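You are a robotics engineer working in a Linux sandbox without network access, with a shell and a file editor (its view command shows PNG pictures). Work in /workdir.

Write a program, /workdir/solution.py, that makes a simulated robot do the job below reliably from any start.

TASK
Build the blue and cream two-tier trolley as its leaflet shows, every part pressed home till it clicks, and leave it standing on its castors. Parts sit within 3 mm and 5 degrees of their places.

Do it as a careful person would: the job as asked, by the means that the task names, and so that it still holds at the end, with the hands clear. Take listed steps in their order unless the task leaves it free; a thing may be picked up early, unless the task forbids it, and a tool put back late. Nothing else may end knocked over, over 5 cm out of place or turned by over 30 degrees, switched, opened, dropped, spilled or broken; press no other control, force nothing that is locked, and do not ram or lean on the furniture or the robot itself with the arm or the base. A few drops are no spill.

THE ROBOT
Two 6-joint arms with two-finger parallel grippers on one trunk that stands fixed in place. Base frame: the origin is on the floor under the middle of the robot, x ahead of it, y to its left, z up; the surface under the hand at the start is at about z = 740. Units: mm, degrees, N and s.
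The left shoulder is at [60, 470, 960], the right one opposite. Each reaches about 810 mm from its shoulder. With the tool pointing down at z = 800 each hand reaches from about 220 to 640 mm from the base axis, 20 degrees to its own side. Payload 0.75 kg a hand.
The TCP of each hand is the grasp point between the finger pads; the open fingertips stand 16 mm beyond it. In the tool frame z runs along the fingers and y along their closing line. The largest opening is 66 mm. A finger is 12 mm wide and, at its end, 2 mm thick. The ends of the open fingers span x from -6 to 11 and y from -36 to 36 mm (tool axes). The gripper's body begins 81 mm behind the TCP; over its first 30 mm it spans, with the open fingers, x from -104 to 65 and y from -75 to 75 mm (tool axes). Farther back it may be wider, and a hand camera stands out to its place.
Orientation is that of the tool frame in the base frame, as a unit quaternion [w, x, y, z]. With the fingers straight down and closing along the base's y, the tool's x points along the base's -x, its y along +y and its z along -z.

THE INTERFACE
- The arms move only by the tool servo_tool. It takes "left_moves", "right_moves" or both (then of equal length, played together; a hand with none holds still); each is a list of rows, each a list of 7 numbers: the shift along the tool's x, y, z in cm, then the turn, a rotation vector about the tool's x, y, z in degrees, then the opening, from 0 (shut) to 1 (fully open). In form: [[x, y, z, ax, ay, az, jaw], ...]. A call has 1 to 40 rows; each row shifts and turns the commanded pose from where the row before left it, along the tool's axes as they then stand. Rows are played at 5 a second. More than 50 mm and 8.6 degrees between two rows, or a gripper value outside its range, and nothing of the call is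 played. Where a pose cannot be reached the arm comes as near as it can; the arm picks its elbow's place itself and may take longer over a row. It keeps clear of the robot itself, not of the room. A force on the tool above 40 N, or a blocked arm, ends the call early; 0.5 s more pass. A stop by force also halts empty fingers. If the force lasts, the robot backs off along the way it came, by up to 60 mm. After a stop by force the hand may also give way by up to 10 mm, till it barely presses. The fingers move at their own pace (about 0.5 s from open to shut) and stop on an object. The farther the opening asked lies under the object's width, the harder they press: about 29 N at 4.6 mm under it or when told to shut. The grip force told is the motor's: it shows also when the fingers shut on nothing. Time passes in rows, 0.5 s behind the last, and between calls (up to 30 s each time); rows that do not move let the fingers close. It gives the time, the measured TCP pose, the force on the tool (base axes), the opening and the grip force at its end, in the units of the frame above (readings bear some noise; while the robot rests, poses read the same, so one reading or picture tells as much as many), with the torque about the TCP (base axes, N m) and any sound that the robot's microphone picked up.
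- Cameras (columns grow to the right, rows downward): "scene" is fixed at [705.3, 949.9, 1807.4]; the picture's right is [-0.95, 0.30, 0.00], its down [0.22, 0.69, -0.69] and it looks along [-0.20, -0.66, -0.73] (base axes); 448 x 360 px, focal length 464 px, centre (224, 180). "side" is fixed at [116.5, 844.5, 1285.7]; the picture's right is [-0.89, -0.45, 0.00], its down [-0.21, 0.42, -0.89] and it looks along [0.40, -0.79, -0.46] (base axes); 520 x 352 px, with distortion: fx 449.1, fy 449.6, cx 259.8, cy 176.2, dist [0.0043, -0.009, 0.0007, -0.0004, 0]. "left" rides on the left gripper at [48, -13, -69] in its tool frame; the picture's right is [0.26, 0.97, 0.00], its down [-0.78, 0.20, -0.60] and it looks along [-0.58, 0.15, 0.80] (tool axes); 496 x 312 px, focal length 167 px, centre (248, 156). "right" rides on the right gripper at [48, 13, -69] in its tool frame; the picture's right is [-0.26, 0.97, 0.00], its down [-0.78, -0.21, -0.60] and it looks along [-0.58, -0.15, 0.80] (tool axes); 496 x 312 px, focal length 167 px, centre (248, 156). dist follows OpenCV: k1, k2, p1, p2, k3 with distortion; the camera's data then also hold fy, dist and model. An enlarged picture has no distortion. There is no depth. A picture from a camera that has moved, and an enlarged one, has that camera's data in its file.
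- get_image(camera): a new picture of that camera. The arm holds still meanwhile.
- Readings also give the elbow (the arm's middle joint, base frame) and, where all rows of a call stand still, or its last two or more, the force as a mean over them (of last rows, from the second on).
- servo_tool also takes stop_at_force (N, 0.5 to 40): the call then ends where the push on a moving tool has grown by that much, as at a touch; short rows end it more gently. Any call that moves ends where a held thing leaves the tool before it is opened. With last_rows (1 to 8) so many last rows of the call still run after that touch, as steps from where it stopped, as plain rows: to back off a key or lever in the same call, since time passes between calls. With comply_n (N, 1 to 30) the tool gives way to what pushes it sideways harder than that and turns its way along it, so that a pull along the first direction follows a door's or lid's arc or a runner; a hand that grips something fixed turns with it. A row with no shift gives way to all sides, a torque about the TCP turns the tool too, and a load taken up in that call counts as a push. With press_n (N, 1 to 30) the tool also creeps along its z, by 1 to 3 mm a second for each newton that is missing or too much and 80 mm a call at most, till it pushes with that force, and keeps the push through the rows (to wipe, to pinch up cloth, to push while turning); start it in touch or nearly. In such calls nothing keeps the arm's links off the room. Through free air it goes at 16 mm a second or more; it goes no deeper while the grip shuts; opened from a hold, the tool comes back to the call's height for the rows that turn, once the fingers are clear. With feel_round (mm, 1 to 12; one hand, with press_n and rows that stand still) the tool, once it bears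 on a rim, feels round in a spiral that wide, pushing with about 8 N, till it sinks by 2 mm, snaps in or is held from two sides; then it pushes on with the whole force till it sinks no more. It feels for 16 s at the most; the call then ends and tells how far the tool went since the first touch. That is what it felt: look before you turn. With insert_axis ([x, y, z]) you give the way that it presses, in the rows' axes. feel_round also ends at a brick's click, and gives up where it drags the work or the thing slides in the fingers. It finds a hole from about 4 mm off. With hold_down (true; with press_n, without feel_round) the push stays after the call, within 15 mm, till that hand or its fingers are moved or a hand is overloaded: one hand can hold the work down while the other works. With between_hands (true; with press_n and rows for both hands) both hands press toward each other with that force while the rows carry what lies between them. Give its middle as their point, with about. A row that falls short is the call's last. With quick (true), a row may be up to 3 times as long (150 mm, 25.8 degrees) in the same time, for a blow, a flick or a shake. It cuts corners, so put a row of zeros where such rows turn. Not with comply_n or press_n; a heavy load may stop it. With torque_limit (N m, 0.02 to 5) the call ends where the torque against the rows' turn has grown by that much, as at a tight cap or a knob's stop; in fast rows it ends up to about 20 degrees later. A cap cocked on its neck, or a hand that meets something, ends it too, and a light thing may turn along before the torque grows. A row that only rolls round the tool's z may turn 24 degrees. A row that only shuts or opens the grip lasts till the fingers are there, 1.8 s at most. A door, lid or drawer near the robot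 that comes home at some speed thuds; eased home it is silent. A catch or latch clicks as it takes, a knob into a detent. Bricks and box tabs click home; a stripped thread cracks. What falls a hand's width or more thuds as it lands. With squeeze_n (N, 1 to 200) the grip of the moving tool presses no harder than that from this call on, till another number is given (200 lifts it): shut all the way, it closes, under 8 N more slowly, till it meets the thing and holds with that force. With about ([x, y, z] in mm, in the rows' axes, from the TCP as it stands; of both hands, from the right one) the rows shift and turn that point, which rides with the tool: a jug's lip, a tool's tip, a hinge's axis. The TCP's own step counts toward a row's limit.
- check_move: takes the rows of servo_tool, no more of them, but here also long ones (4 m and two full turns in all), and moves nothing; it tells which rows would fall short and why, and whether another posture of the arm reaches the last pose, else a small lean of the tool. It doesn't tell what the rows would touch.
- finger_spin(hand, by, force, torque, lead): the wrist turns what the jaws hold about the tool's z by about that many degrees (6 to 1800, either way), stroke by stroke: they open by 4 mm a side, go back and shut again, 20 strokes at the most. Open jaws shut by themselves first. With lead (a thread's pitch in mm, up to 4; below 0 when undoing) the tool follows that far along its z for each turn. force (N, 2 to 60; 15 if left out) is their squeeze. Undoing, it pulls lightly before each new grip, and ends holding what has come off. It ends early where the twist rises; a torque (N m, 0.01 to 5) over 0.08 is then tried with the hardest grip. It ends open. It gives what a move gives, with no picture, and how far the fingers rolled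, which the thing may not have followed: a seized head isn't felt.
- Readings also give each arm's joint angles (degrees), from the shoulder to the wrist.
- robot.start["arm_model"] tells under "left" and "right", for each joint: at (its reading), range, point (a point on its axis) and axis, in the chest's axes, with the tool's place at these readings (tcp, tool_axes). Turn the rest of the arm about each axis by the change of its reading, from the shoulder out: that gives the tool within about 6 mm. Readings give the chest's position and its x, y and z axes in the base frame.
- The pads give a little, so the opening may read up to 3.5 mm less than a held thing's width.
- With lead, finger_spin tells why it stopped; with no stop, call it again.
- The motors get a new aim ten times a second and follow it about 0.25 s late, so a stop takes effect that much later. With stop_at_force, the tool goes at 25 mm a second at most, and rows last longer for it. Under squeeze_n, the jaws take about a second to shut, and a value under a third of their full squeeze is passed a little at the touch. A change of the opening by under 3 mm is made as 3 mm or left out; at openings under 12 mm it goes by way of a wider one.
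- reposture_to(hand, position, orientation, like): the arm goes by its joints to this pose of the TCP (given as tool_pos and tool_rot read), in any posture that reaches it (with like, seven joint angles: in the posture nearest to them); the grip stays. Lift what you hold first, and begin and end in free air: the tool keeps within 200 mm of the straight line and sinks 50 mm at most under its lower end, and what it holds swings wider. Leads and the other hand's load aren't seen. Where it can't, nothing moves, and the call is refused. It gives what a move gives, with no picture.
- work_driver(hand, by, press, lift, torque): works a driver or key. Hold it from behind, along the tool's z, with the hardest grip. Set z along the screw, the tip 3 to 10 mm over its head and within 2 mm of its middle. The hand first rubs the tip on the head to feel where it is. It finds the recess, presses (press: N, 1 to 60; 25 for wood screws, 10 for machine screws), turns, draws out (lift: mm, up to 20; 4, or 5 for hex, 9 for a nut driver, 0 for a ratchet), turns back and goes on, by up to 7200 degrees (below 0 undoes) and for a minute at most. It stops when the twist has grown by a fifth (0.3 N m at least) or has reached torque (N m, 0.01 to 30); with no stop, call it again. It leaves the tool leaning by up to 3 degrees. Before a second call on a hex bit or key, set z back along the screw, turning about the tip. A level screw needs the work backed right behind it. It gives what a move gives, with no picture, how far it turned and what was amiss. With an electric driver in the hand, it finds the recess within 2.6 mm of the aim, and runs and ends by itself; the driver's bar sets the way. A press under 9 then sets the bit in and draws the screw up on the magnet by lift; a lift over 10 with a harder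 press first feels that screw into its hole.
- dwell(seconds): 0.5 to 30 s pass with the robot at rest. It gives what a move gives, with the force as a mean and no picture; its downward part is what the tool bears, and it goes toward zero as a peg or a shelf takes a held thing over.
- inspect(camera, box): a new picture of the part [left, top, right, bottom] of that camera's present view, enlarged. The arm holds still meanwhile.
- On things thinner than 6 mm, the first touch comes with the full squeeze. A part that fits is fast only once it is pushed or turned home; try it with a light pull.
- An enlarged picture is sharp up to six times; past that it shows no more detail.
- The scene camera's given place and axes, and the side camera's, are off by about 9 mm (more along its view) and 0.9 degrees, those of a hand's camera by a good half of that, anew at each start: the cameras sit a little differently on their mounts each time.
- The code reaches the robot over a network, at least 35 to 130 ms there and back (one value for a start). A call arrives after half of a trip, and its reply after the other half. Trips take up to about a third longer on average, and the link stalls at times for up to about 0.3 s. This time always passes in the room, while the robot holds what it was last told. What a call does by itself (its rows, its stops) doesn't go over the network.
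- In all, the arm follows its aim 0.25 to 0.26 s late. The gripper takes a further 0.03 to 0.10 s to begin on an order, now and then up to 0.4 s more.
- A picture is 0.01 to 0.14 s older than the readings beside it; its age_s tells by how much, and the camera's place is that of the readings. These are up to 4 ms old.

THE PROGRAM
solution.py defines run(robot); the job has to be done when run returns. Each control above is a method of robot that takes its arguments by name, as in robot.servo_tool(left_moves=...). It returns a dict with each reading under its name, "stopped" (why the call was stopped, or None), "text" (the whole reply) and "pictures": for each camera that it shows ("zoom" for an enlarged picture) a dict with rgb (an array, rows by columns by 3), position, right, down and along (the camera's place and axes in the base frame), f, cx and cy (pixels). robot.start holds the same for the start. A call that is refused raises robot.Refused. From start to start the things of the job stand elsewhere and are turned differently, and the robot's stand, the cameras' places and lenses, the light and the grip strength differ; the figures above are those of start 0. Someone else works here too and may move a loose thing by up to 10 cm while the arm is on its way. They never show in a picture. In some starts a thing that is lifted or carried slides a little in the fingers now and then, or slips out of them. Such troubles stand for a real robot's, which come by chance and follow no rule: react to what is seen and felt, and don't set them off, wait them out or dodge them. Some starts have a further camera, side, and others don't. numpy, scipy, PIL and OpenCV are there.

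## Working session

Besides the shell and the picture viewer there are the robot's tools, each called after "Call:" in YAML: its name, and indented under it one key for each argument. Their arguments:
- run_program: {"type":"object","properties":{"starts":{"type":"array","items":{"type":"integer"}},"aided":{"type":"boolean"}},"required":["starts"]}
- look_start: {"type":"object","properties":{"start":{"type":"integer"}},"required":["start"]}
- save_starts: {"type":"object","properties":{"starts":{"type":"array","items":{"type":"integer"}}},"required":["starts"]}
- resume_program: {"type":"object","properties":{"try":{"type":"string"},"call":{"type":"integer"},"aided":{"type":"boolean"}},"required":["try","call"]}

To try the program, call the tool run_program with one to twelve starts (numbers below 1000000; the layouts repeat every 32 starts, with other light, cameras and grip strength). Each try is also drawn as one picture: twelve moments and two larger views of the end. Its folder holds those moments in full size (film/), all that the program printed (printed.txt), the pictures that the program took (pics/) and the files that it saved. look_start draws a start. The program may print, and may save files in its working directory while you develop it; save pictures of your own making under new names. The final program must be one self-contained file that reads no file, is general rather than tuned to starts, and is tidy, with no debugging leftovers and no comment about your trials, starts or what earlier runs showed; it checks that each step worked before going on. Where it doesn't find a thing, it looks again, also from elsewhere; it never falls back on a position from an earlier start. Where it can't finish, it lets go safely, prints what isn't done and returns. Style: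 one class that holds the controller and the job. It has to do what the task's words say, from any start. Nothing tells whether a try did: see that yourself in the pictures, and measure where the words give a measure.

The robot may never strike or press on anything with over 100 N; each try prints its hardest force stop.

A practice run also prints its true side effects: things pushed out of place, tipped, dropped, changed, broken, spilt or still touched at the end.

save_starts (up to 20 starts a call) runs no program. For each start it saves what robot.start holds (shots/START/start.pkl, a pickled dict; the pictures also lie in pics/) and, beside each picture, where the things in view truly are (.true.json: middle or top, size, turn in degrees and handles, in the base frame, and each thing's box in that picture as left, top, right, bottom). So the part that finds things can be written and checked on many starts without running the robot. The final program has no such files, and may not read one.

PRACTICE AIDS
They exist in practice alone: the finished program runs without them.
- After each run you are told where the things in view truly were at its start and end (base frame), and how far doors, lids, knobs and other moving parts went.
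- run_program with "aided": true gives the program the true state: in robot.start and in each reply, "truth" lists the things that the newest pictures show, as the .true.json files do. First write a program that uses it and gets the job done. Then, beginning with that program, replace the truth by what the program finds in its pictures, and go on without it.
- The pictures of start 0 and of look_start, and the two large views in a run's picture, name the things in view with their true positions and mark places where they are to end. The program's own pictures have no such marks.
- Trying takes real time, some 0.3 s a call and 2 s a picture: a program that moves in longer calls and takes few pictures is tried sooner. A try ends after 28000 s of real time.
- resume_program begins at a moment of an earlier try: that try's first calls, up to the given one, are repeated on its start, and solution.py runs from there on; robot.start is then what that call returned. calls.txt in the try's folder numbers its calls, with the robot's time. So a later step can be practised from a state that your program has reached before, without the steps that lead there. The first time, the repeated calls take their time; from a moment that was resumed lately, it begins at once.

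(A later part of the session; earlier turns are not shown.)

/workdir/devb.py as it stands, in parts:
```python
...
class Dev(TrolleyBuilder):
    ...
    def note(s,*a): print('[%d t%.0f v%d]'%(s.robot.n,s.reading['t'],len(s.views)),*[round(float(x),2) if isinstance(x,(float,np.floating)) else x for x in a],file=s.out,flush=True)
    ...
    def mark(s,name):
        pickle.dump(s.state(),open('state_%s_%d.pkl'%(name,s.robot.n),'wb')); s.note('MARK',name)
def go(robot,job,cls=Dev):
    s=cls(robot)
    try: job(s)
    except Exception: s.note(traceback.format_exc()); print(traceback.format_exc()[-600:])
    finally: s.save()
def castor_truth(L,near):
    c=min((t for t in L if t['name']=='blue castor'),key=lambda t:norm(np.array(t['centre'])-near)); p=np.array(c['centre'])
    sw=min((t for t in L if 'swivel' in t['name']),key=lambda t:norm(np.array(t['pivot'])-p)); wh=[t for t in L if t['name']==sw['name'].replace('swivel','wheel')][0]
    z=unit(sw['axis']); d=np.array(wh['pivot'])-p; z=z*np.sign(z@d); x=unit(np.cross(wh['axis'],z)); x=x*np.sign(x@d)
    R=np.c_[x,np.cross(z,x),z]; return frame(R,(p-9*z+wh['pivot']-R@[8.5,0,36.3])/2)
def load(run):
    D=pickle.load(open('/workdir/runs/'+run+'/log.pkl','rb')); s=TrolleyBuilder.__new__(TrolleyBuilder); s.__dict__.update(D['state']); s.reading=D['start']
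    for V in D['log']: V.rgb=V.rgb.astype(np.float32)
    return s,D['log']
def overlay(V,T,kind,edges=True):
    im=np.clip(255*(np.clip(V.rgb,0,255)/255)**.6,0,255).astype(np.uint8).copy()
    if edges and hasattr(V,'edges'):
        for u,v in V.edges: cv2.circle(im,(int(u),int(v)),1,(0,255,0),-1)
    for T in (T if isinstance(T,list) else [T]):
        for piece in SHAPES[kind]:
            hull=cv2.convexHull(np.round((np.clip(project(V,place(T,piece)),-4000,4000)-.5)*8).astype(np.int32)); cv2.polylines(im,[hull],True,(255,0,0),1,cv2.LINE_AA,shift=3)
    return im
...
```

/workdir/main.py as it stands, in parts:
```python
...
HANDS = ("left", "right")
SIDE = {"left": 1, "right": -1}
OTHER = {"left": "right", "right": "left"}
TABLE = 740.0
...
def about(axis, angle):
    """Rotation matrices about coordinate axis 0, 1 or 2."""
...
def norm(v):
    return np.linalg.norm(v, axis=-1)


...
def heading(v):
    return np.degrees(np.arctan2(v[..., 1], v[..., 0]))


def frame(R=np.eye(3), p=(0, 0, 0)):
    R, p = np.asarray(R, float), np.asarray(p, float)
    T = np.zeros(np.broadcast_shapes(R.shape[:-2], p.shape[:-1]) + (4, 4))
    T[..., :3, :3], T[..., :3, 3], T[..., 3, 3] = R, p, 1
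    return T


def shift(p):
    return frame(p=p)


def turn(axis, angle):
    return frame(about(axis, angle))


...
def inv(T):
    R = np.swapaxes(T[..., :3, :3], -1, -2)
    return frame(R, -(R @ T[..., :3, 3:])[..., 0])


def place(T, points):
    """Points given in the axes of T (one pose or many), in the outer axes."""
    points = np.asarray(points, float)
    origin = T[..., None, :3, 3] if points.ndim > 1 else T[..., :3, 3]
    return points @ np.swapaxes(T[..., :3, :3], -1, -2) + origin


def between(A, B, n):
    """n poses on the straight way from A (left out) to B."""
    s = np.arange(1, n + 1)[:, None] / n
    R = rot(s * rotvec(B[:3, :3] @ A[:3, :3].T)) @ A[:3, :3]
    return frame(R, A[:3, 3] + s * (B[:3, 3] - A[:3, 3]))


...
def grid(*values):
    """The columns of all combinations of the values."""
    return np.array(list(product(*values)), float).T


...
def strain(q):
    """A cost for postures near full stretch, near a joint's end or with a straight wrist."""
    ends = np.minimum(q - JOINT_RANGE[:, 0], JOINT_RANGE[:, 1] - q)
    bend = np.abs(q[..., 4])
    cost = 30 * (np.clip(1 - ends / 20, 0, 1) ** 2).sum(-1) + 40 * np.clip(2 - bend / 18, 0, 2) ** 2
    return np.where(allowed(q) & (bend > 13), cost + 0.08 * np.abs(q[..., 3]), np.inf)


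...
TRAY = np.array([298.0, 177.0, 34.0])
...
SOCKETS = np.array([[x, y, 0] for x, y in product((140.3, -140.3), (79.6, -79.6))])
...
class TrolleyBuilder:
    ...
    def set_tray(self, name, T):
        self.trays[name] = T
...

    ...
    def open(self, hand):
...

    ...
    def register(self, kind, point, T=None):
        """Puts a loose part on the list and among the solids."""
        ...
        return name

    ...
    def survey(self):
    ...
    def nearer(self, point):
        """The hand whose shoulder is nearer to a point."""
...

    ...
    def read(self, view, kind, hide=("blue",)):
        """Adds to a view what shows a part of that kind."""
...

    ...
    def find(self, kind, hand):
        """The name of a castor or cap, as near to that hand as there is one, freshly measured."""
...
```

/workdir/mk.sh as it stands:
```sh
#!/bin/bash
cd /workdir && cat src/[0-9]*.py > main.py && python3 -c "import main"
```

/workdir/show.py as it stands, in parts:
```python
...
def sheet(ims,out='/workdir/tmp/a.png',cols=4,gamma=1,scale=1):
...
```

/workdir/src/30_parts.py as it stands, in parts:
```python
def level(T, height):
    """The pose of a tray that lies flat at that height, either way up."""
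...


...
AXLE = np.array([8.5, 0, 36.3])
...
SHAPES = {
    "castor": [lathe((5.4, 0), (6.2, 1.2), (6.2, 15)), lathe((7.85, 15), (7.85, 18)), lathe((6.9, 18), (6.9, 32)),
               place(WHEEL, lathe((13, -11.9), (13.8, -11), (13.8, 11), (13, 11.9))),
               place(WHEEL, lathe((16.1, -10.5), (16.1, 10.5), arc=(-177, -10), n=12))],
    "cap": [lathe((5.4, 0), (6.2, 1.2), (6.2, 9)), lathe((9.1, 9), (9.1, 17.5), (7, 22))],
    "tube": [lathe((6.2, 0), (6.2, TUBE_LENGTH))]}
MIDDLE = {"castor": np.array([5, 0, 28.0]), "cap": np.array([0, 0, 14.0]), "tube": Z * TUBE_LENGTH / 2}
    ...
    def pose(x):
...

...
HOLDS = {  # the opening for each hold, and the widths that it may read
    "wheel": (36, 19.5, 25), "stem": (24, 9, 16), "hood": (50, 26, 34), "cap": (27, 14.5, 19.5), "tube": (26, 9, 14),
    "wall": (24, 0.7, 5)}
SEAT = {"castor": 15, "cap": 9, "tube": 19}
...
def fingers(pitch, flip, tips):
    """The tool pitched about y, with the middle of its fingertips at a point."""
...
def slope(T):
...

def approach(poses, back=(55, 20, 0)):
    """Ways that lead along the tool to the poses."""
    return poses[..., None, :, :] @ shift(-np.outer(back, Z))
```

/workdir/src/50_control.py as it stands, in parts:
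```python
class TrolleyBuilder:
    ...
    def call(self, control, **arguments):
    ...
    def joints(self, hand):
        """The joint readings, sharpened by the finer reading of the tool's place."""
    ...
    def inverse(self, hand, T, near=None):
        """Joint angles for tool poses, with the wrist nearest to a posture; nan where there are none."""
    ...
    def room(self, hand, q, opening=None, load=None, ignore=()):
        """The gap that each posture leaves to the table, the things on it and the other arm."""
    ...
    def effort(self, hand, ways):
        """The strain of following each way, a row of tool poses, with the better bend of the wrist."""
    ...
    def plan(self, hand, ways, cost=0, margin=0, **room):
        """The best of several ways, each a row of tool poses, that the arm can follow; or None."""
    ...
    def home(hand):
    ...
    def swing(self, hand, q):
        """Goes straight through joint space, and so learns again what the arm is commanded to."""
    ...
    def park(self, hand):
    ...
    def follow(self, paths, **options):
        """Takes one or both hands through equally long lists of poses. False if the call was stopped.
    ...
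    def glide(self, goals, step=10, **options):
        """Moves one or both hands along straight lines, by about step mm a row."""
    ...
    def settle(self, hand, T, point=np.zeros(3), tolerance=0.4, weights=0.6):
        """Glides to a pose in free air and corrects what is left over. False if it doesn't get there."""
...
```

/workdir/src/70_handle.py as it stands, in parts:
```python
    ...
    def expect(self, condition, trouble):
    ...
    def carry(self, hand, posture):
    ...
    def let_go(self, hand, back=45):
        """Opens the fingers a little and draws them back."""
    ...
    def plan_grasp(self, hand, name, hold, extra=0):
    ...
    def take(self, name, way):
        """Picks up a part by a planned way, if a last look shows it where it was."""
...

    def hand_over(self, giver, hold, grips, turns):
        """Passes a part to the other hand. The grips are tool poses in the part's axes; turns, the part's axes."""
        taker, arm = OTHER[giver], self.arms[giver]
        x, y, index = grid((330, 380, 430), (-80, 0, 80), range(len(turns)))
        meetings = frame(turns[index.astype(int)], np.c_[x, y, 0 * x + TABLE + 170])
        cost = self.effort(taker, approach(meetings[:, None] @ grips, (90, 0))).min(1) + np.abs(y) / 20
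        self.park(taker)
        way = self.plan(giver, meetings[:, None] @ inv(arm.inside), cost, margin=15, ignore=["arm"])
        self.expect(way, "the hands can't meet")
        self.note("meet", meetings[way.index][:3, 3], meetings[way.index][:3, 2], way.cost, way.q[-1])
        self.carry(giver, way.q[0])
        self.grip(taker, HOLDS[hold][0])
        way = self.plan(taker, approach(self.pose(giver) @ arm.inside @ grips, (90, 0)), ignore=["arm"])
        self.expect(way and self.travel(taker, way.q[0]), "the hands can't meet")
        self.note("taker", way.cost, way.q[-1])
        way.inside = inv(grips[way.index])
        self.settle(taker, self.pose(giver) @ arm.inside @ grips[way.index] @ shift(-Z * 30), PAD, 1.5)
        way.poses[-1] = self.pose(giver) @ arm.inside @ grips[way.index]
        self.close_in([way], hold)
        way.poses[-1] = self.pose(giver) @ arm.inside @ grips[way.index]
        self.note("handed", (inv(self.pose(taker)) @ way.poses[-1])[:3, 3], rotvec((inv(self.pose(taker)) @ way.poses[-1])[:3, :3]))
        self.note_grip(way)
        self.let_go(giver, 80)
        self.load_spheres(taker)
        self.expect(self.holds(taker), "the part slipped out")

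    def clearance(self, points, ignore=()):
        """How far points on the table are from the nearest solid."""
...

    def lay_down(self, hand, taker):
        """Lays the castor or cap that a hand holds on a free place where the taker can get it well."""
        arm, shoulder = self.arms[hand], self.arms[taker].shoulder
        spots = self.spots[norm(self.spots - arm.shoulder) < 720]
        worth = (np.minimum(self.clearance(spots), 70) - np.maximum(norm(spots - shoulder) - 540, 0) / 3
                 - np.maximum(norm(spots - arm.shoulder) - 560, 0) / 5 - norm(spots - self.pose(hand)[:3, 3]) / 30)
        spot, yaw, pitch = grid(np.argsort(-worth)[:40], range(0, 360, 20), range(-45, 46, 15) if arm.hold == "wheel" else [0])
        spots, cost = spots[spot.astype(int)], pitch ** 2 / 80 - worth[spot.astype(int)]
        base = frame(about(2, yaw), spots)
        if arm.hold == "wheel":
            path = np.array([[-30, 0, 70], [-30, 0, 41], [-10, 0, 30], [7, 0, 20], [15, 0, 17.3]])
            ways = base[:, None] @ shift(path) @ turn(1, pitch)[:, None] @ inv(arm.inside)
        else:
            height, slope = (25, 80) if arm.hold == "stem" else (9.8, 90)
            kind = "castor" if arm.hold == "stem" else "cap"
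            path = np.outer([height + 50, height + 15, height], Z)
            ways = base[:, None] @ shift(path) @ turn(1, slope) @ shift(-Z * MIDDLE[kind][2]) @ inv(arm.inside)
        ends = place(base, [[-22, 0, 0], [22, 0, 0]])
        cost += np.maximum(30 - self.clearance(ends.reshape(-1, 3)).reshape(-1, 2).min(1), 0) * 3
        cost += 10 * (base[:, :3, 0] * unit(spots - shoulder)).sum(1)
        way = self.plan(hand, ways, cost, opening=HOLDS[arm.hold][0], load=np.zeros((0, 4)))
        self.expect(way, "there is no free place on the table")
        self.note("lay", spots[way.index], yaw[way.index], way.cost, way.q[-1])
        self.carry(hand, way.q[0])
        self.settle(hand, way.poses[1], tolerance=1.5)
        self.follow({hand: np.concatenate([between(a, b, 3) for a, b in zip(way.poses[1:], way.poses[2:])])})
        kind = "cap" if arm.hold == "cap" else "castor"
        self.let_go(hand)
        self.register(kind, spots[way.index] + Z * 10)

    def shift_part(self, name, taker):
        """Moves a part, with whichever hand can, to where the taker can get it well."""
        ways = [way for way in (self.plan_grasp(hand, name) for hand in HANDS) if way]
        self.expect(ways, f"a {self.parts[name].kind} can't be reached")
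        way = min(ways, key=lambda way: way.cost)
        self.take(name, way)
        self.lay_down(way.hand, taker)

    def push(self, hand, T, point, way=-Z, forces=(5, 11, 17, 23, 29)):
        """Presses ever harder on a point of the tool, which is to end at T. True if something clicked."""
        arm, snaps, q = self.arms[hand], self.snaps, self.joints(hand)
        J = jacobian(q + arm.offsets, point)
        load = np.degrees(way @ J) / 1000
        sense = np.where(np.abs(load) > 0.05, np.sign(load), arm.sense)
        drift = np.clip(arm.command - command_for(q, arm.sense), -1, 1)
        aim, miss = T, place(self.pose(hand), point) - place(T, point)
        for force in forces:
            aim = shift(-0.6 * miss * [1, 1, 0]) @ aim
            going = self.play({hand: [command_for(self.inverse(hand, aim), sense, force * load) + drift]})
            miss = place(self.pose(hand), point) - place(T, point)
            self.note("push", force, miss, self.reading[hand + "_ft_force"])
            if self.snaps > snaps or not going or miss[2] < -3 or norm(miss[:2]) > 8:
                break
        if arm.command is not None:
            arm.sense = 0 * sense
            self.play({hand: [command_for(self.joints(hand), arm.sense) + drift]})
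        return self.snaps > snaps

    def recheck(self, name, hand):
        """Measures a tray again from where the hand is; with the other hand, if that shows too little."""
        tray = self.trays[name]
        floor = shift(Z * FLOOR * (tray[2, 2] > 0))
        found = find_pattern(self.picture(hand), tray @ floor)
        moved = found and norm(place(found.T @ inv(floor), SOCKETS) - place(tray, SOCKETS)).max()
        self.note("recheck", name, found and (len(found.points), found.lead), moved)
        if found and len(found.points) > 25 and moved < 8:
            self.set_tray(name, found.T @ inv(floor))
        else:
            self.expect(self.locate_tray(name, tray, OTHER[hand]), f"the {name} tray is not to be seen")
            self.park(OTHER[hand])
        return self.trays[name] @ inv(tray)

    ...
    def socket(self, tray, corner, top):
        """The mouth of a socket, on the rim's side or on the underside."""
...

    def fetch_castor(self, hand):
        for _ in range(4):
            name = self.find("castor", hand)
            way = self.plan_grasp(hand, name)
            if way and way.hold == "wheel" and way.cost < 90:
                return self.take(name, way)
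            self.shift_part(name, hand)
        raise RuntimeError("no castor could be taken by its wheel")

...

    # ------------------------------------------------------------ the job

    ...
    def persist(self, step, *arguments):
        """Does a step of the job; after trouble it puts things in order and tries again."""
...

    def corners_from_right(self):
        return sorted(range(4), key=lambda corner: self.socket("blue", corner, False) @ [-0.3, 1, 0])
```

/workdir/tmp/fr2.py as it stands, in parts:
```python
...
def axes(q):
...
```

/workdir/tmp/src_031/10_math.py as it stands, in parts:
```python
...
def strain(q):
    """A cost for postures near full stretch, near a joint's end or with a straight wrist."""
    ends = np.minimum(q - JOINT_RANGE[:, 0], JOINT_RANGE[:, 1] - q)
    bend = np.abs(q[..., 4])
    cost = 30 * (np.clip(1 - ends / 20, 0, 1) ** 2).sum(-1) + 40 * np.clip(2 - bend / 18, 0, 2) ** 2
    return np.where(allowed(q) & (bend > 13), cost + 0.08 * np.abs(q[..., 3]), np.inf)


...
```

```bash
cd /workdir; cat > tmp/v.py <<'E'
import sys; sys.path.insert(0,'/workdir')
from devb import *; from show import sheet
s,L=load('036_start13')
arm=s.arms['right']
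import pickle
st=pickle.load(open('runs/036_start13/state_handed_140.pkl','rb'))
ims=[]
for V in L[4:]:
    ims.append(overlay(V,[castor_truth(V.truth,np.array([330,0,910]))] if 0 else [],'castor'))
sheet(ims,cols=2)
E
python3 tmp/v.py
```

```text
(no output)
```

View /workdir/tmp/a.png

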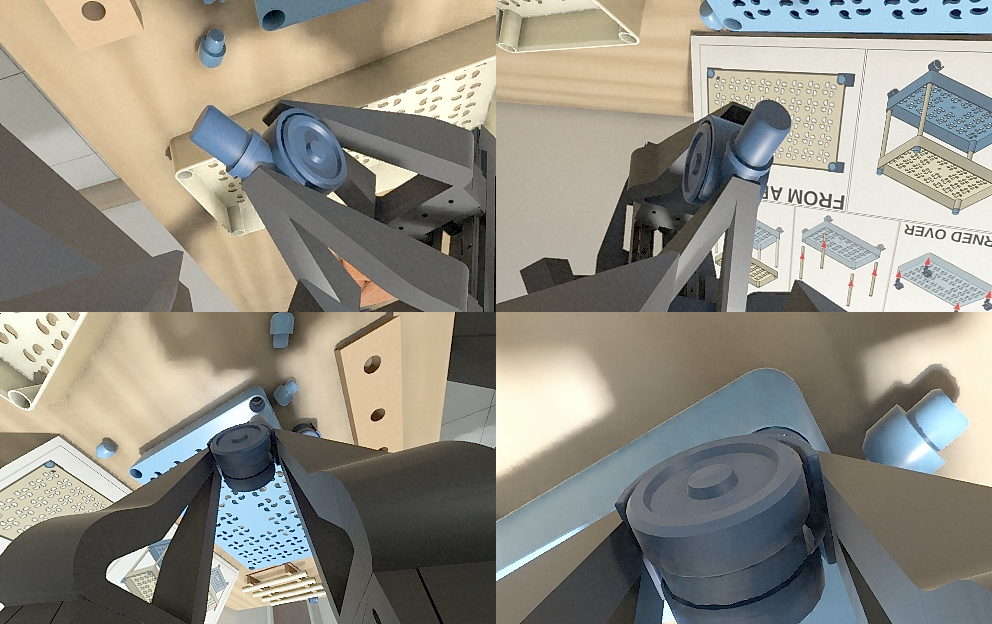

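```bash
cd /workdir; python3 - <<'E'
p='src/70_handle.py'; s=open(p).read()
a=s.index('    def lay_down'); b=s.index('    def push(')
s=s[:a]+'''    def lay_down(self, hand, taker):
        """Lays the castor or cap that a hand holds on a free place where the taker can get it well."""
        arm, shoulder = self.arms[hand], self.arms[taker].shoulder
        kind, hold = ("cap", "cap") if arm.hold == "cap" else ("castor", "stem")
        spots = self.spots[norm(self.spots - arm.shoulder) < 720]
        worth = (np.minimum(self.clearance(spots), 70) - np.maximum(norm(spots - shoulder) - 540, 0) / 3
                 - np.maximum(norm(spots - arm.shoulder) - 560, 0) / 5 - norm(spots - self.pose(hand)[:3, 3]) / 30)
        spot, yaw = grid(np.argsort(-worth)[:120:3], range(0, 360, 20))
        base = frame(about(2, yaw), spots[spot.astype(int)])
        ends = place(base, [[-25, 0, 0], [22, 0, 0]])
        cost = 3 * np.maximum(30 - self.clearance(ends.reshape(-1, 3)).reshape(-1, 2).min(1), 0) - worth[spot.astype(int)]
        again = base[:, None] @ fingers(40 if kind == "cap" else -31, np.array([0, 180]), [-15 * (kind != "cap"), 0, 6])
        q = self.inverse(taker, again.reshape(-1, 4, 4), self.home(taker))
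        free = self.room(taker, q, HOLDS[hold][0], np.zeros((0, 4)), ["arm", "table"]) > 6
        cost += np.minimum(np.where(free, strain(q), np.inf).reshape(-1, 2).min(1), 100)
        if arm.hold == "wheel":
            pitch = np.arange(-45, 46, 15)
            path = np.array([[-30, 0, 70], [-30, 0, 41], [-10, 0, 30], [7, 0, 20], [15, 0, 17.3]])
            moves, extra = shift(path) @ turn(1, pitch)[:, None], pitch ** 2 / 80
        else:
            R = np.array({"stem": [about(1, 59), about(1, 75)], "cap": [about(1, 90), about(1, 75)],
                          "hood": [about(2, 90) @ about(0, 45), about(2, -90) @ about(0, -45)]}[arm.hold])
            T = frame(R) @ shift(-MIDDLE[kind])
            lowest = place(T, np.vstack(SHAPES[kind]))[..., 2].min(1)
            moves, extra = shift((np.array([50, 15, 1.5]) - lowest[:, None])[..., None] * Z) @ T[:, None], np.array([0, 5])
        ways = (base[:, None, None] @ moves @ inv(arm.inside)).reshape(-1, *moves.shape[1:])
        way = self.plan(hand, ways, (cost[:, None] + extra).ravel(), opening=HOLDS[arm.hold][0], load=np.zeros((0, 4)))
        self.expect(way, "there is no free place on the table")
        point = base[way.index // len(extra), :3, 3]
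        self.note("lay", point, yaw[way.index // len(extra)], way.cost, way.q[-1])
        self.carry(hand, way.q[0])
        self.settle(hand, way.poses[1], tolerance=1.5)
        self.follow({hand: np.concatenate([between(a, b, 3) for a, b in zip(way.poses[1:], way.poses[2:])])})
        self.let_go(hand)
        self.register(kind, point + Z * 10)

    def shift_part(self, name, taker):
        """Moves a part, with whichever hand can, to where the taker can get it well."""
        part = self.parts[name]
        holds = ["cap"] if part.kind == "cap" else ["wheel"] * int(abs(part.T[2, 1]) < 0.6) + ["stem"] * int(slope(part.T) < 40)
        ways = [way for way in (self.plan_grasp(hand, name, hold, 30 * (hold == "stem")) for hand in HANDS for hold in holds) if way]
        self.expect(ways, f"a {part.kind} can't be reached")
        way = min(ways, key=lambda way: way.cost)
        self.take(name, way)
        self.lay_down(way.hand, taker)

'''+s[b:]
a=s.index('    def fetch_castor'); b=s.index('    # ------------------------------------------------------------ the job')
s=s[:a]+'''    def feel(self, hand, force, width):
        """Feels for the hole under the held part and presses it in. True if something clicked."""
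        snaps, arm = self.snaps, self.arms[hand]
        self.call("servo_tool", **{hand + "_moves": [[0] * 7] * 3}, press_n=force, feel_round=width,
                  insert_axis=(self.pose(hand)[:3, :3].T @ -Z).tolist())
        arm.command = None
        return self.snaps > snaps

    def insert(self, hand, kind, tray, corner, yaws):
        """Puts the part that a hand holds into a socket that faces up, till it clicks. Gives the part's pose."""
        arm, top = self.arms[hand], self.trays[tray][2, 2] > 0
        seats = frame(about(2, yaws), self.socket(tray, corner, top))
        ways = seats[:, None] @ shift(np.outer([45, 4, -SEAT[kind]], Z)) @ inv(arm.inside)
        way = self.plan(hand, ways, opening=HOLDS[arm.hold][0], load=np.zeros((0, 4)), margin=-2)
        self.expect(way, f"a {kind}'s socket can't be reached")
        self.note("insert", corner, yaws[way.index], way.cost, way.q[-1])
        self.carry(hand, way.q[0])
        tip = arm.inside[:3, 3]
        for width in (5, 7, 9):
            self.recheck(tray, hand)
            seat = frame(seats[way.index, :3, :3], self.socket(tray, corner, top))
            self.expect(self.settle(hand, shift(Z * 4) @ seat @ inv(arm.inside), tip, 0.8) and self.holds(hand),
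                        f"the {kind} met something")
            done = self.feel(hand, 12, width)
            self.note("felt", done, place(self.pose(hand), tip) - seat[:3, 3], self.width(hand))
            if not done and place(self.pose(hand), tip)[2] < seat[2, 3] - 4:
                done = self.push(hand, shift((place(self.pose(hand), tip) - seat[:3, 3]) * [1, 1, 0] - Z * SEAT[kind]) @ seat @ inv(arm.inside), tip)
            if done:
                return seat @ shift(-Z * SEAT[kind])
            self.glide({hand: shift(Z * (seat[2, 3] + 40 - place(self.pose(hand), tip)[2])) @ self.pose(hand)}, 5)
        raise RuntimeError(f"a {kind} didn't click")

    def fetch_castor(self, hand):
        """Picks up a castor by its stem, with the wheel hanging down."""
        for _ in range(4):
            name = self.find("castor", hand)
            T = self.parts[name].T
            way = 20 < slope(T) < 42 and T[2, 0] < -0.7 and self.plan_grasp(hand, name, "stem")
            if way and way.cost < 70:
                return self.take(name, way)
            self.shift_part(name, hand)
        raise RuntimeError("no castor could be taken by its stem")

    def fit_castor(self, corner):
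        """One hand holds a castor out by its stem; the other takes it across the hood and presses it in."""
        mouth = self.socket("blue", corner, False)
        hand, outward = self.nearer(mouth), heading(mouth - place(self.trays["blue"], SOCKETS[corner] * X))
        self.fetch_castor(OTHER[hand])
        yaw, tilt = grid(SIDE[hand] * np.arange(30, 151, 15), (45, 59))
        self.hand_over(OTHER[hand], "hood", HOOD_GRIPS, about(2, yaw) @ about(1, tilt))
        self.park(OTHER[hand])
        T = self.insert(hand, "castor", "blue", corner, np.array([outward]) if abs(outward) > 90 else np.arange(0, 360, 15))
        self.wheels[corner] = inv(self.trays["blue"]) @ T @ shift(AXLE)
        self.let_go(hand)
        self.set_tray("blue", level(self.trays["blue"], TABLE + TRAY[2]))

'''+s[b:]
s=s.replace('''    def corners_from_right(self):
        return sorted(range(4), key=lambda corner: self.socket("blue", corner, False) @ [-0.3, 1, 0])''','''    def corners_from_left(self):
        return sorted(range(4), key=lambda corner: self.socket("blue", corner, False) @ [-0.3, -1, 0])''')
s=s.replace('''        if found and len(found.points) > 25 and moved < 8:''','''        if found and len(found.points) > 25 and (moved < 8 or found.lead > 2.5):''')
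open(p,'w').write(s)
p='src/30_parts.py'; s=open(p).read()
s=s.replace('''def approach(poses''','''HOOD_GRIPS = shift(X * 8.3) @ turn(2, np.array([90, -90])) @ fingers(0, 0, Z * 23)


def approach(poses''')
open(p,'w').write(s)
E
./mk.sh; cat > solution.py <<'E'
import sys; sys.path.insert(0,'/workdir')
from devb import *
def job(s):
    s.survey(); s.mark('survey')
    for c in s.corners_from_left():
        s.persist(s.fit_castor,c)
        s.mark('castor')
def run(robot): go(robot,job)
E
```

```text
(no output)
```

Call:
run_program:
  starts: [0,1,5]

```text
start 0: the program ran to its end; ended at 613 s after 441 calls; force stops 0; side effects: none; picture: runs/037_start0/film.png
truly, at the start (base frame, mm): blue trolley tray middle [500.0, 10.0, 757.0], turned -90.0 degrees; blue castor middle [653.0, 357.0, 749.0], turned -80.0 degrees; blue castor middle [557.0, 454.0, 749.0], turned -161.0 degrees; blue castor middle [470.0, 187.0, 749.0], turned -168.0 degrees; blue castor middle [366.0, 138.0, 749.0], turned -135.0 degrees; cream tube middle [520.0, 388.0, 762.0], turned -90.0 degrees; cream tube middle [520.0, 343.0, 762.0], turned -90.0 degrees; cream tube middle [520.0, 298.0, 762.0], turned -90.0 degrees; cream tube middle [520.0, 253.0, 762.0], turned -90.0 degrees; cream trolley tray middle [480.0, -361.0, 757.0], turned -6.0 degrees; blue end cap middle [575.0, 190.0, 749.0], turned 80.0 degrees; blue end cap middle [374.0, 17.0, 749.0], turned -43.0 degrees; blue end cap middle [395.0, -175.0, 749.0], turned 48.0 degrees; blue end cap middle [269.0, -2.0, 749.0], turned 119.0 degrees; fourth blue castor swivel middle [382.0, 154.0, 755.0], turned to 0.3 degrees (shut 0.0, open 360.0); fourth blue castor wheel middle [386.0, 158.0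, 756.0], turned to -2.8 degrees (shut 0.0, open 360.0)
truly, at the end (base frame, mm): blue trolley tray middle [500.0, 10.0, 757.0], turned -90.0 degrees; blue castor middle [653.0, 357.0, 749.0], turned -80.0 degrees; blue castor middle [557.0, 454.0, 749.0], turned -161.0 degrees; blue castor middle [361.0, 181.0, 752.0], turned 29.0 degrees; blue castor middle [297.0, 110.0, 752.0], turned 83.0 degrees; cream tube middle [520.0, 388.0, 762.0], turned -90.0 degrees; cream tube middle [520.0, 343.0, 762.0], turned -90.0 degrees; cream tube middle [520.0, 298.0, 762.0], turned -90.0 degrees; cream tube middle [520.0, 253.0, 762.0], turned -90.0 degrees; cream trolley tray middle [480.0, -361.0, 757.0], turned -6.0 degrees; blue end cap middle [575.0, 190.0, 749.0], turned 80.0 degrees; blue end cap middle [374.0, 17.0, 749.0], turned -43.0 degrees; blue end cap middle [395.0, -175.0, 749.0], turned 48.0 degrees; blue end cap middle [269.0, -2.0, 749.0], turned 119.0 degrees; cap strip middle [320.0, -30.0, 747.0], turned -90.0 degrees; third blue castor wheel middle [382.0, 161.0, 752.0], turned to -38.8 degrees (shut 0.0, open 360.0)
truly, parts that move: fourth blue castor swivel turns from 0 (shut) to 360 (open) degrees: 0.3 at the start, -77.8 to 2.2 on the way, -77.4 at the end; fourth blue castor wheel turns from 0 (shut) to 360 (open) degrees: -2.8 at the start, -8.1 to 0.9 on the way, -8.1 at the end; third blue castor swivel turns from 0 (shut) to 360 (open) degrees: 0.3 at the start, -165.7 to 0.3 on the way, -165.7 at the end; third blue castor wheel turns from 0 (shut) to 360 (open) degrees: -1.9 at the start, -82.8 to -0.6 on the way, -38.8 at the end; second blue castor swivel turns from 0 (shut) to 360 (open) degrees: 0.3 at the start, 0.3 to 0.3 on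 the way, 0.3 at the end; second blue castor wheel turns from 0 (shut) to 360 (open) degrees: -1.9 at the start, -1.9 to -1.9 on the way, -1.9 at the end
Trouble: a castor's socket can't be reached.
Trouble: a castor's socket can't be reached.
Trouble: a castor's socket can't be reached.
Trouble: a castor's socket can't be reached.
Trouble: a castor's socket can't be reached.
Traceback (most recent call last):
  File "/workdir/devb.py", line 33, in go
    try: job(s)
         ~~~^^^
  File "solution.py", line 6, in job
    s.persist(s.fit_castor,c)
    ~~~~~~~~~^^^^^^^^^^^^^^^^
  File "/workdir/main.py", line 1511, in persist
    raise RuntimeError("it went wrong too often")
RuntimeError: it went wrong too often

start 1: the program ran to its end; ended at 236 s after 183 calls; force stops 0; side effects: trolley castor0 swivel is still touched; picture: runs/037_start1/film.png
truly, at the start (base frame, mm): blue trolley tray middle [500.0, 60.0, 757.0], turned -90.0 degrees; blue castor middle [392.0, 41.0, 748.0], turned 101.0 degrees; blue castor middle [374.0, 124.0, 749.0], turned 84.0 degrees; blue castor middle [413.0, 280.0, 749.0], turned -38.0 degrees; blue castor middle [421.0, 445.0, 749.0], turned 81.0 degrees; cream tube middle [612.0, 452.0, 762.0], turned -92.0 degrees; cream tube middle [610.0, 407.0, 762.0], turned -92.0 degrees; cream tube middle [608.0, 362.0, 762.0], turned -92.0 degrees; cream tube middle [607.0, 317.0, 762.0], turned -92.0 degrees; cream trolley tray middle [454.0, -360.0, 757.0], turned -89.0 degrees; blue end cap middle [286.0, 284.0, 749.0], turned -118.0 degrees; blue end cap middle [383.0, 221.0, 749.0], turned 78.0 degrees; blue end cap middle [374.0, -39.0, 749.0], turned -48.0 degrees; blue end cap middle [592.0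, 247.0, 749.0], turned 62.0 degrees; first blue castor wheel middle [377.0, 17.0, 756.0], turned to 2.9 degrees (shut 0.0, open 360.0); first blue castor swivel middle [380.0, 22.0, 754.0], turned to 1.4 degrees (shut 0.0, open 360.0)
truly, at the end (base frame, mm): blue trolley tray middle [499.0, 60.0, 757.0], turned -90.0 degrees; blue castor middle [578.0, 200.0, 769.0], turned -45.0 degrees; blue castor middle [374.0, 124.0, 749.0], turned 84.0 degrees; blue castor middle [413.0, 280.0, 749.0], turned -38.0 degrees; blue castor middle [421.0, 445.0, 749.0], turned 81.0 degrees; cream tube middle [612.0, 452.0, 762.0], turned -92.0 degrees; cream tube middle [610.0, 407.0, 762.0], turned -92.0 degrees; cream tube middle [608.0, 362.0, 762.0], turned -92.0 degrees; cream tube middle [607.0, 317.0, 762.0], turned -92.0 degrees; cream trolley tray middle [454.0, -360.0, 757.0], turned -89.0 degrees; blue end cap middle [286.0, 284.0, 749.0], turned -118.0 degrees; blue end cap middle [383.0, 221.0, 749.0], turned 78.0 degrees; blue end cap middle [374.0, -39.0, 749.0], turned -48.0 degrees; blue end cap middle [592.0, 247.0, 749.0], turned 62.0 degrees; first blue castor wheel middle [571.0, 205.0, 797.0], turned to 123.4 degrees (shut 0.0, open 360.0); first blue castor swivel middle [572.0, 204.0, 791.0], turned to 14.5 degrees (shut 0.0, open 360.0)
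truly, parts that move: first blue castor wheel turns from 0 (shut) to 360 (open) degrees: 2.9 at the start, 2.3 to 130.7 on the way, 123.4 at the end; first blue castor swivel turns from 0 (shut) to 360 (open) degrees: 1.4 at the start, 1.4 to 14.5 on the way, 14.5 at the end; second blue castor wheel turns from 0 (shut) to 360 (open) degrees: 1.1 at the start, 1.1 to 1.1 on the way, 1.1 at the end; second blue castor swivel turns from 0 (shut) to 360 (open) degrees: 1.4 at the start, 1.4 to 1.4 on the way, 1.4 at the end; third blue castor wheel turns from 0 (shut) to 360 (open) degrees: -1.4 at the start, -1.4 to -1.4 on the way, -1.4 at the end; third blue castor swivel turns from 0 (shut) to 360 (open) degrees: 0 at the start, 0 to 0 on the way, 0 at the end; fourth blue castor wheel turns from 0 (shut) to 360 (open) degrees: -2.8 at the start, -2.8 to -2.8 on the way, -2.8 at the end; fourth blue castor swivel turns from 0 (shut) to 360 (open) degrees: 0.3 at the start, 0.3 to 0.3 on the way, 0.3 at the end
File "/workdir/main.py", line 1484, in fit_castor
    T = self.insert(hand, "castor", "blue", corner, np.array([outward]) if abs(outward) > 90 else np.arange(0, 360, 15))
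  File "/workdir/main.py", line 1459, in insert
    done = self.push(hand, shift((place(self.pose(hand), tip) - seat[:3, 3]) * [1, 1, 0] - Z * SEAT[kind]) @ seat @ inv(arm.inside), tip)
  File "/workdir/main.py", line 1399, in push
    drift = np.clip(arm.command - command_for(q, arm.sense), -1, 1)
                    ~~~~~~~~~~~~^~~~~~~~~~~~~~~~~~~~~~~~~~~
TypeError: unsupported operand type(s) for -: 'NoneType' and 'float'

start 5: the program ran to its end; ended at 558 s after 392 calls; force stops 0; side effects: none; picture: runs/037_start5/film.png
truly, at the start (base frame, mm): blue trolley tray middle [500.0, -40.0, 757.0], turned -90.0 degrees; blue castor middle [468.0, 376.0, 749.0], turned 6.0 degrees; blue castor middle [619.0, 106.0, 750.0], turned 3.0 degrees; blue castor middle [535.0, 433.0, 749.0], turned -127.0 degrees; blue castor middle [386.0, 61.0, 749.0], turned -163.0 degrees; cream tube middle [512.0, 322.0, 762.0], turned -87.0 degrees; cream tube middle [515.0, 277.0, 762.0], turned -87.0 degrees; cream tube middle [517.0, 232.0, 762.0], turned -87.0 degrees; cream tube middle [520.0, 187.0, 762.0], turned -87.0 degrees; cream trolley tray middle [403.0, -370.0, 757.0], turned -92.0 degrees; blue end cap middle [278.0, -295.0, 749.0], turned -137.0 degrees; blue end cap middle [300.0, 60.0, 749.0], turned -95.0 degrees; blue end cap middle [595.0, -219.0, 749.0], turned -17.0 degrees; blue end cap middle [360.0, 108.0, 749.0], turned 81.0 degrees; fourth blue castor wheel middle [393.0, 64.0, 777.0], turned to 0.7 degrees (shut 0.0, open 360.0); fourth blue castor swivel middle [391.0, 64.0, 771.0], turned to 1.1 degrees (shut 0.0, open 360.0)
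truly, at the end (base frame, mm): blue trolley tray middle [502.0, -40.0, 757.0], turned -91.0 degrees; blue castor middle [468.0, 376.0, 749.0], turned 6.0 degrees; blue castor middle [634.0, 100.0, 749.0], turned 7.0 degrees; blue castor middle [535.0, 433.0, 749.0], turned -127.0 degrees; blue castor middle [385.0, 156.0, 752.0], turned -2.0 degrees; cream tube middle [512.0, 322.0, 762.0], turned -87.0 degrees; cream tube middle [515.0, 277.0, 762.0], turned -87.0 degrees; cream tube middle [517.0, 232.0, 762.0], turned -87.0 degrees; cream tube middle [520.0, 187.0, 762.0], turned -87.0 degrees; cream trolley tray middle [403.0, -370.0, 757.0], turned -92.0 degrees; blue end cap middle [278.0, -295.0, 749.0], turned -137.0 degrees; blue end cap middle [300.0, 60.0, 749.0], turned -95.0 degrees; blue end cap middle [595.0, -219.0, 749.0], turned -17.0 degrees; blue end cap middle [360.0, 108.0, 749.0], turned 81.0 degrees; fourth blue castor wheel middle [375.0, 129.0, 752.0], turned to 74.7 degrees (shut 0.0, open 360.0); cap strip middle [320.0, -80.0, 747.0], turned -90.0 degrees
truly, parts that move: fourth blue castor wheel turns from 0 (shut) to 360 (open) degrees: 0.7 at the start, -76.6 to 79.1 on the way, 74.7 at the end; fourth blue castor swivel turns from 0 (shut) to 360 (open) degrees: 1.1 at the start, -80.7 to 2.9 on the way, -13.1 at the end; first blue castor wheel turns from 0 (shut) to 360 (open) degrees: -3.5 at the start, -3.5 to -3.5 on the way, -3.5 at the end; first blue castor swivel turns from 0 (shut) to 360 (open) degrees: 0 at the start, 0 to 0 on the way, 0 at the end; third blue castor wheel turns from 0 (shut) to 360 (open) degrees: -2.3 at the start, -2.3 to -2.3 on the way, -2.3 at the end; third blue castor swivel turns from 0 (shut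) to 360 (open) degrees: 0 at the start, 0 to 0 on the way, 0 at the end; second blue castor wheel turns from 0 (shut) to 360 (open) degrees: -0.1 at the start, -15.4 to -0.1 on the way, -15.4 at the end
Trouble: a castor's socket can't be reached.
Trouble: a castor's socket can't be reached.
Trouble: a castor's socket can't be reached.
Trouble: a castor can't be reached.
Trouble: a castor can't be reached.
Traceback (most recent call last):
  File "/workdir/devb.py", line 33, in go
    try: job(s)
         ~~~^^^
  File "solution.py", line 6, in job
    s.persist(s.fit_castor,c)
    ~~~~~~~~~^^^^^^^^^^^^^^^^
  File "/workdir/main.py", line 1511, in persist
    raise RuntimeError("it went wrong too often")
RuntimeError: it went wrong too often
```

```bash
cd /workdir; for n in 0 1 5; do echo == $n; grep -E "TROUBLE|felt|lay|Error|MARK|real|push" runs/037_start$n/notes.txt | cut -c1-150; done
```

```text
== 0
[106 t117 v33] MARK survey
[138 t168 v37] TROUBLE a castor's socket can't be reached
[139 t170 v37] lay [327. 140. 740.] 240.0 -39.1 [-66.29  50.88  78.77  32.21  86.38  35.51]
[169 t213 v43] lay [337. 130. 740.] 80.0 15.93 [ -56.63   43.38   82.86    9.32   69.47 -146.24]
[205 t270 v47] TROUBLE a castor's socket can't be reached
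[206 t272 v47] lay [327. 140. 740.] 240.0 -40.21 [-66.27  50.74  78.84  31.99  86.15  35.58]
[250 t330 v56] lay [357. 150. 740.] 60.0 32.65 [ -43.86   34.24  100.56   -2.36   48.48 -107.65]
[286 t386 v60] TROUBLE a castor's socket can't be reached
[287 t388 v60] lay [357. 150. 740.] 20.0 -27.99 [-30.29  52.58  75.09 -36.04  88.63 -41.21]
[318 t431 v66] lay [367. 130. 740.] 60.0 23.1 [-56.    42.95  83.77  13.36  64.7   51.75]
[358 t490 v70] TROUBLE a castor's socket can't be reached
[359 t492 v70] lay [357. 150. 740.] 20.0 -27.65 [-30.17  52.82  74.74 -36.17  89.04 -41.18]
[394 t540 v76] lay [367. 130. 740.] 60.0 23.42 [-56.34  43.21  83.3   13.51  65.12  51.41]
[428 t592 v80] TROUBLE a castor's socket can't be reached
[429 t595 v80] lay [357. 150. 740.] 20.0 -28.17 [-30.3   52.49  75.13 -36.    88.63 -41.25]
    raise RuntimeError("it went wrong too often")
RuntimeError: it went wrong too often
[441 t613 v82] real 237 s cpu 19 s
== 1
[108 t120 v33] MARK survey
[125 t144 v37] lay [ 327. -150.  740.] 280.0 -56.86 [ 46.39  30.75 107.59   3.35  43.26 130.72]
[183 t236 v44] felt False [ -1.14   0.37 -14.37] 29.1
    done = self.push(hand, shift((place(self.pose(hand), tip) - seat[:3, 3]) * [1, 1, 0] - Z * SEAT[kind]) @ seat @ inv(arm.inside), tip)
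  File "/workdir/main.py", line 1399, in push
TypeError: unsupported operand type(s) for -: 'NoneType' and 'float'
[183 t236 v44] real 101 s cpu 10 s
== 5
[110 t125 v33] MARK survey
[133 t161 v37] lay [363.  40. 740.] 340.0 64.87 [-53.84  51.69  65.36   0.35  63.65 -31.16]
[157 t202 v41] lay [293. 120. 740.] 100.0 36.04 [-55.87  31.31 106.86   0.46  42.19  26.64]
[196 t265 v45] TROUBLE a castor's socket can't be reached
[197 t267 v45] lay [313. 130. 740.] 100.0 71.52 [ -40.42   28.53  133.15 -123.03   32.84  -19.17]
[227 t312 v51] lay [ 383. -120.  740.] 280.0 35.45 [-57.36  58.36  58.67 -19.08  36.36  38.33]
[264 t373 v55] TROUBLE a castor's socket can't be reached
[265 t375 v55] lay [303. 130. 740.] 100.0 39.77 [-41.58  27.32 132.92  57.89 -30.87 -21.41]
[303 t427 v61] lay [293. 120. 740.] 100.0 35.81 [-61.06  47.94  75.77   7.44  77.25  18.74]
[342 t489 v65] TROUBLE a castor's socket can't be reached
[343 t491 v65] lay [403. 150. 740.] 220.0 59.25 [ -61.15   45.45   89.51   49.8    66.92 -127.85]
[368 t526 v70] TROUBLE a castor can't be reached
[385 t547 v75] TROUBLE a castor can't be reached
    raise RuntimeError("it went wrong too often")
RuntimeError: it went wrong too often
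[392 t558 v77] real 212 s cpu 18 s
```

```bash
cd /workdir; grep -A3 -B3 "felt" runs/037_start1/notes.txt | cut -c1-300 | head -5; python3 - <<'E'
p='src/30_parts.py'; s=open(p).read()
s=s.replace('''HOOD_GRIPS = shift(X * 8.3) @ turn(2, np.array([90, -90])) @ fingers(0, 0, Z * 23)
''','''HOOD_GRIPS = np.array([shift([8.3, 0, 30]) @ turn(0, lean) @ turn(2, flip) @ fingers(0, 0, -Z * 7)
                       for lean, flip in product((0, 15, -15, 30, -30), (90, -90))])
''')
open(p,'w').write(s)
p='src/70_handle.py'; s=open(p).read()
s=s.replace('''    def hand_over(self, giver, hold, grips, turns):
        """Passes a part to the other hand. The grips are tool poses in the part's axes; turns, the part's axes."""''','''    def hand_over(self, giver, hold, grips, extra, turns):
        """Passes a part to the other hand.

        The grips are tool poses in the part's axes, each with an extra cost; turns are ways to hold the part out.
        """''')
s=s.replace('''        cost = self.effort(taker, approach(meetings[:, None] @ grips, (90, 0))).min(1) + np.abs(y) / 20''','''        cost = (self.effort(taker, approach(meetings[:, None] @ grips, (90, 0))) + extra).min(1) + np.abs(y) / 20''')
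s=s.replace('''approach(self.pose(giver) @ arm.inside @ grips, (90, 0)), ignore=["arm"])''','''approach(self.pose(giver) @ arm.inside @ grips, (90, 0)), extra, ignore=["arm"])''')
s=s.replace('''        self.hand_over(OTHER[hand], "hood", HOOD_GRIPS, about(2, yaw) @ about(1, tilt))
        self.park(OTHER[hand])
        T = self.insert(hand, "castor", "blue", corner, np.array([outward]) if abs(outward) > 90 else np.arange(0, 360, 15))
''','''        trails = np.array([outward]) if abs(outward) > 90 else np.arange(0, 360, 15)
        ends = frame(about(2, trails), mouth)[:, None] @ shift(np.outer([45, -15], Z))
        extra = self.effort(hand, ends @ HOOD_GRIPS[:, None, None]).min(1) + 60 * (1 + HOOD_GRIPS[:, 2, 2])
        self.hand_over(OTHER[hand], "hood", HOOD_GRIPS, extra, about(2, yaw) @ about(1, tilt))
        self.park(OTHER[hand])
        T = self.insert(hand, "castor", "blue", corner, trails)
''')
s=s.replace("done = self.feel(hand, 12, width)","done = self.feel(hand, 20, width)")
s=s.replace('''        arm, snaps, q = self.arms[hand], self.snaps, self.joints(hand)
        J = jac''','''        arm, snaps, q = self.arms[hand], self.snaps, self.joints(hand)
        if arm.command is None:
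            self.swing(hand, q)
        J = jac''')
open(p,'w').write(s)
p='src/10_math.py'; s=open(p).read()
s=s.replace('''    cost = 30 * (np.clip(1 - ends / 20, 0, 1) ** 2).sum(-1) + 40''','''    cost = 30 * (np.clip(1 - ends / [20, 20, 36, 20, 20, 20], 0, 1) ** 2).sum(-1) + 40''')
open(p,'w').write(s)
E
./mk.sh
```

```text
[175 t220 v44] tray blue 115 [500.59  63.56 774.31] [ 0. -0. -1.] 90.58
[183 t231 v44] STOPPED servo_tool stopped in row 3 (left hand): it sank and bears again, or is held from two sides; the commanded pose is now the measured one
[183 t231 v44] TEXT ['the left tool went since the first touch: [-4.8, 2.2, -13.9]', 'stopped in row 3 (left hand): it sank and bears again, or is held from two sides; the commanded pose is now the measured one']
[183 t236 v44] felt False [ -1.14   0.37 -14.37] 29.1
[183 t236 v44] Traceback (most recent call last):
```

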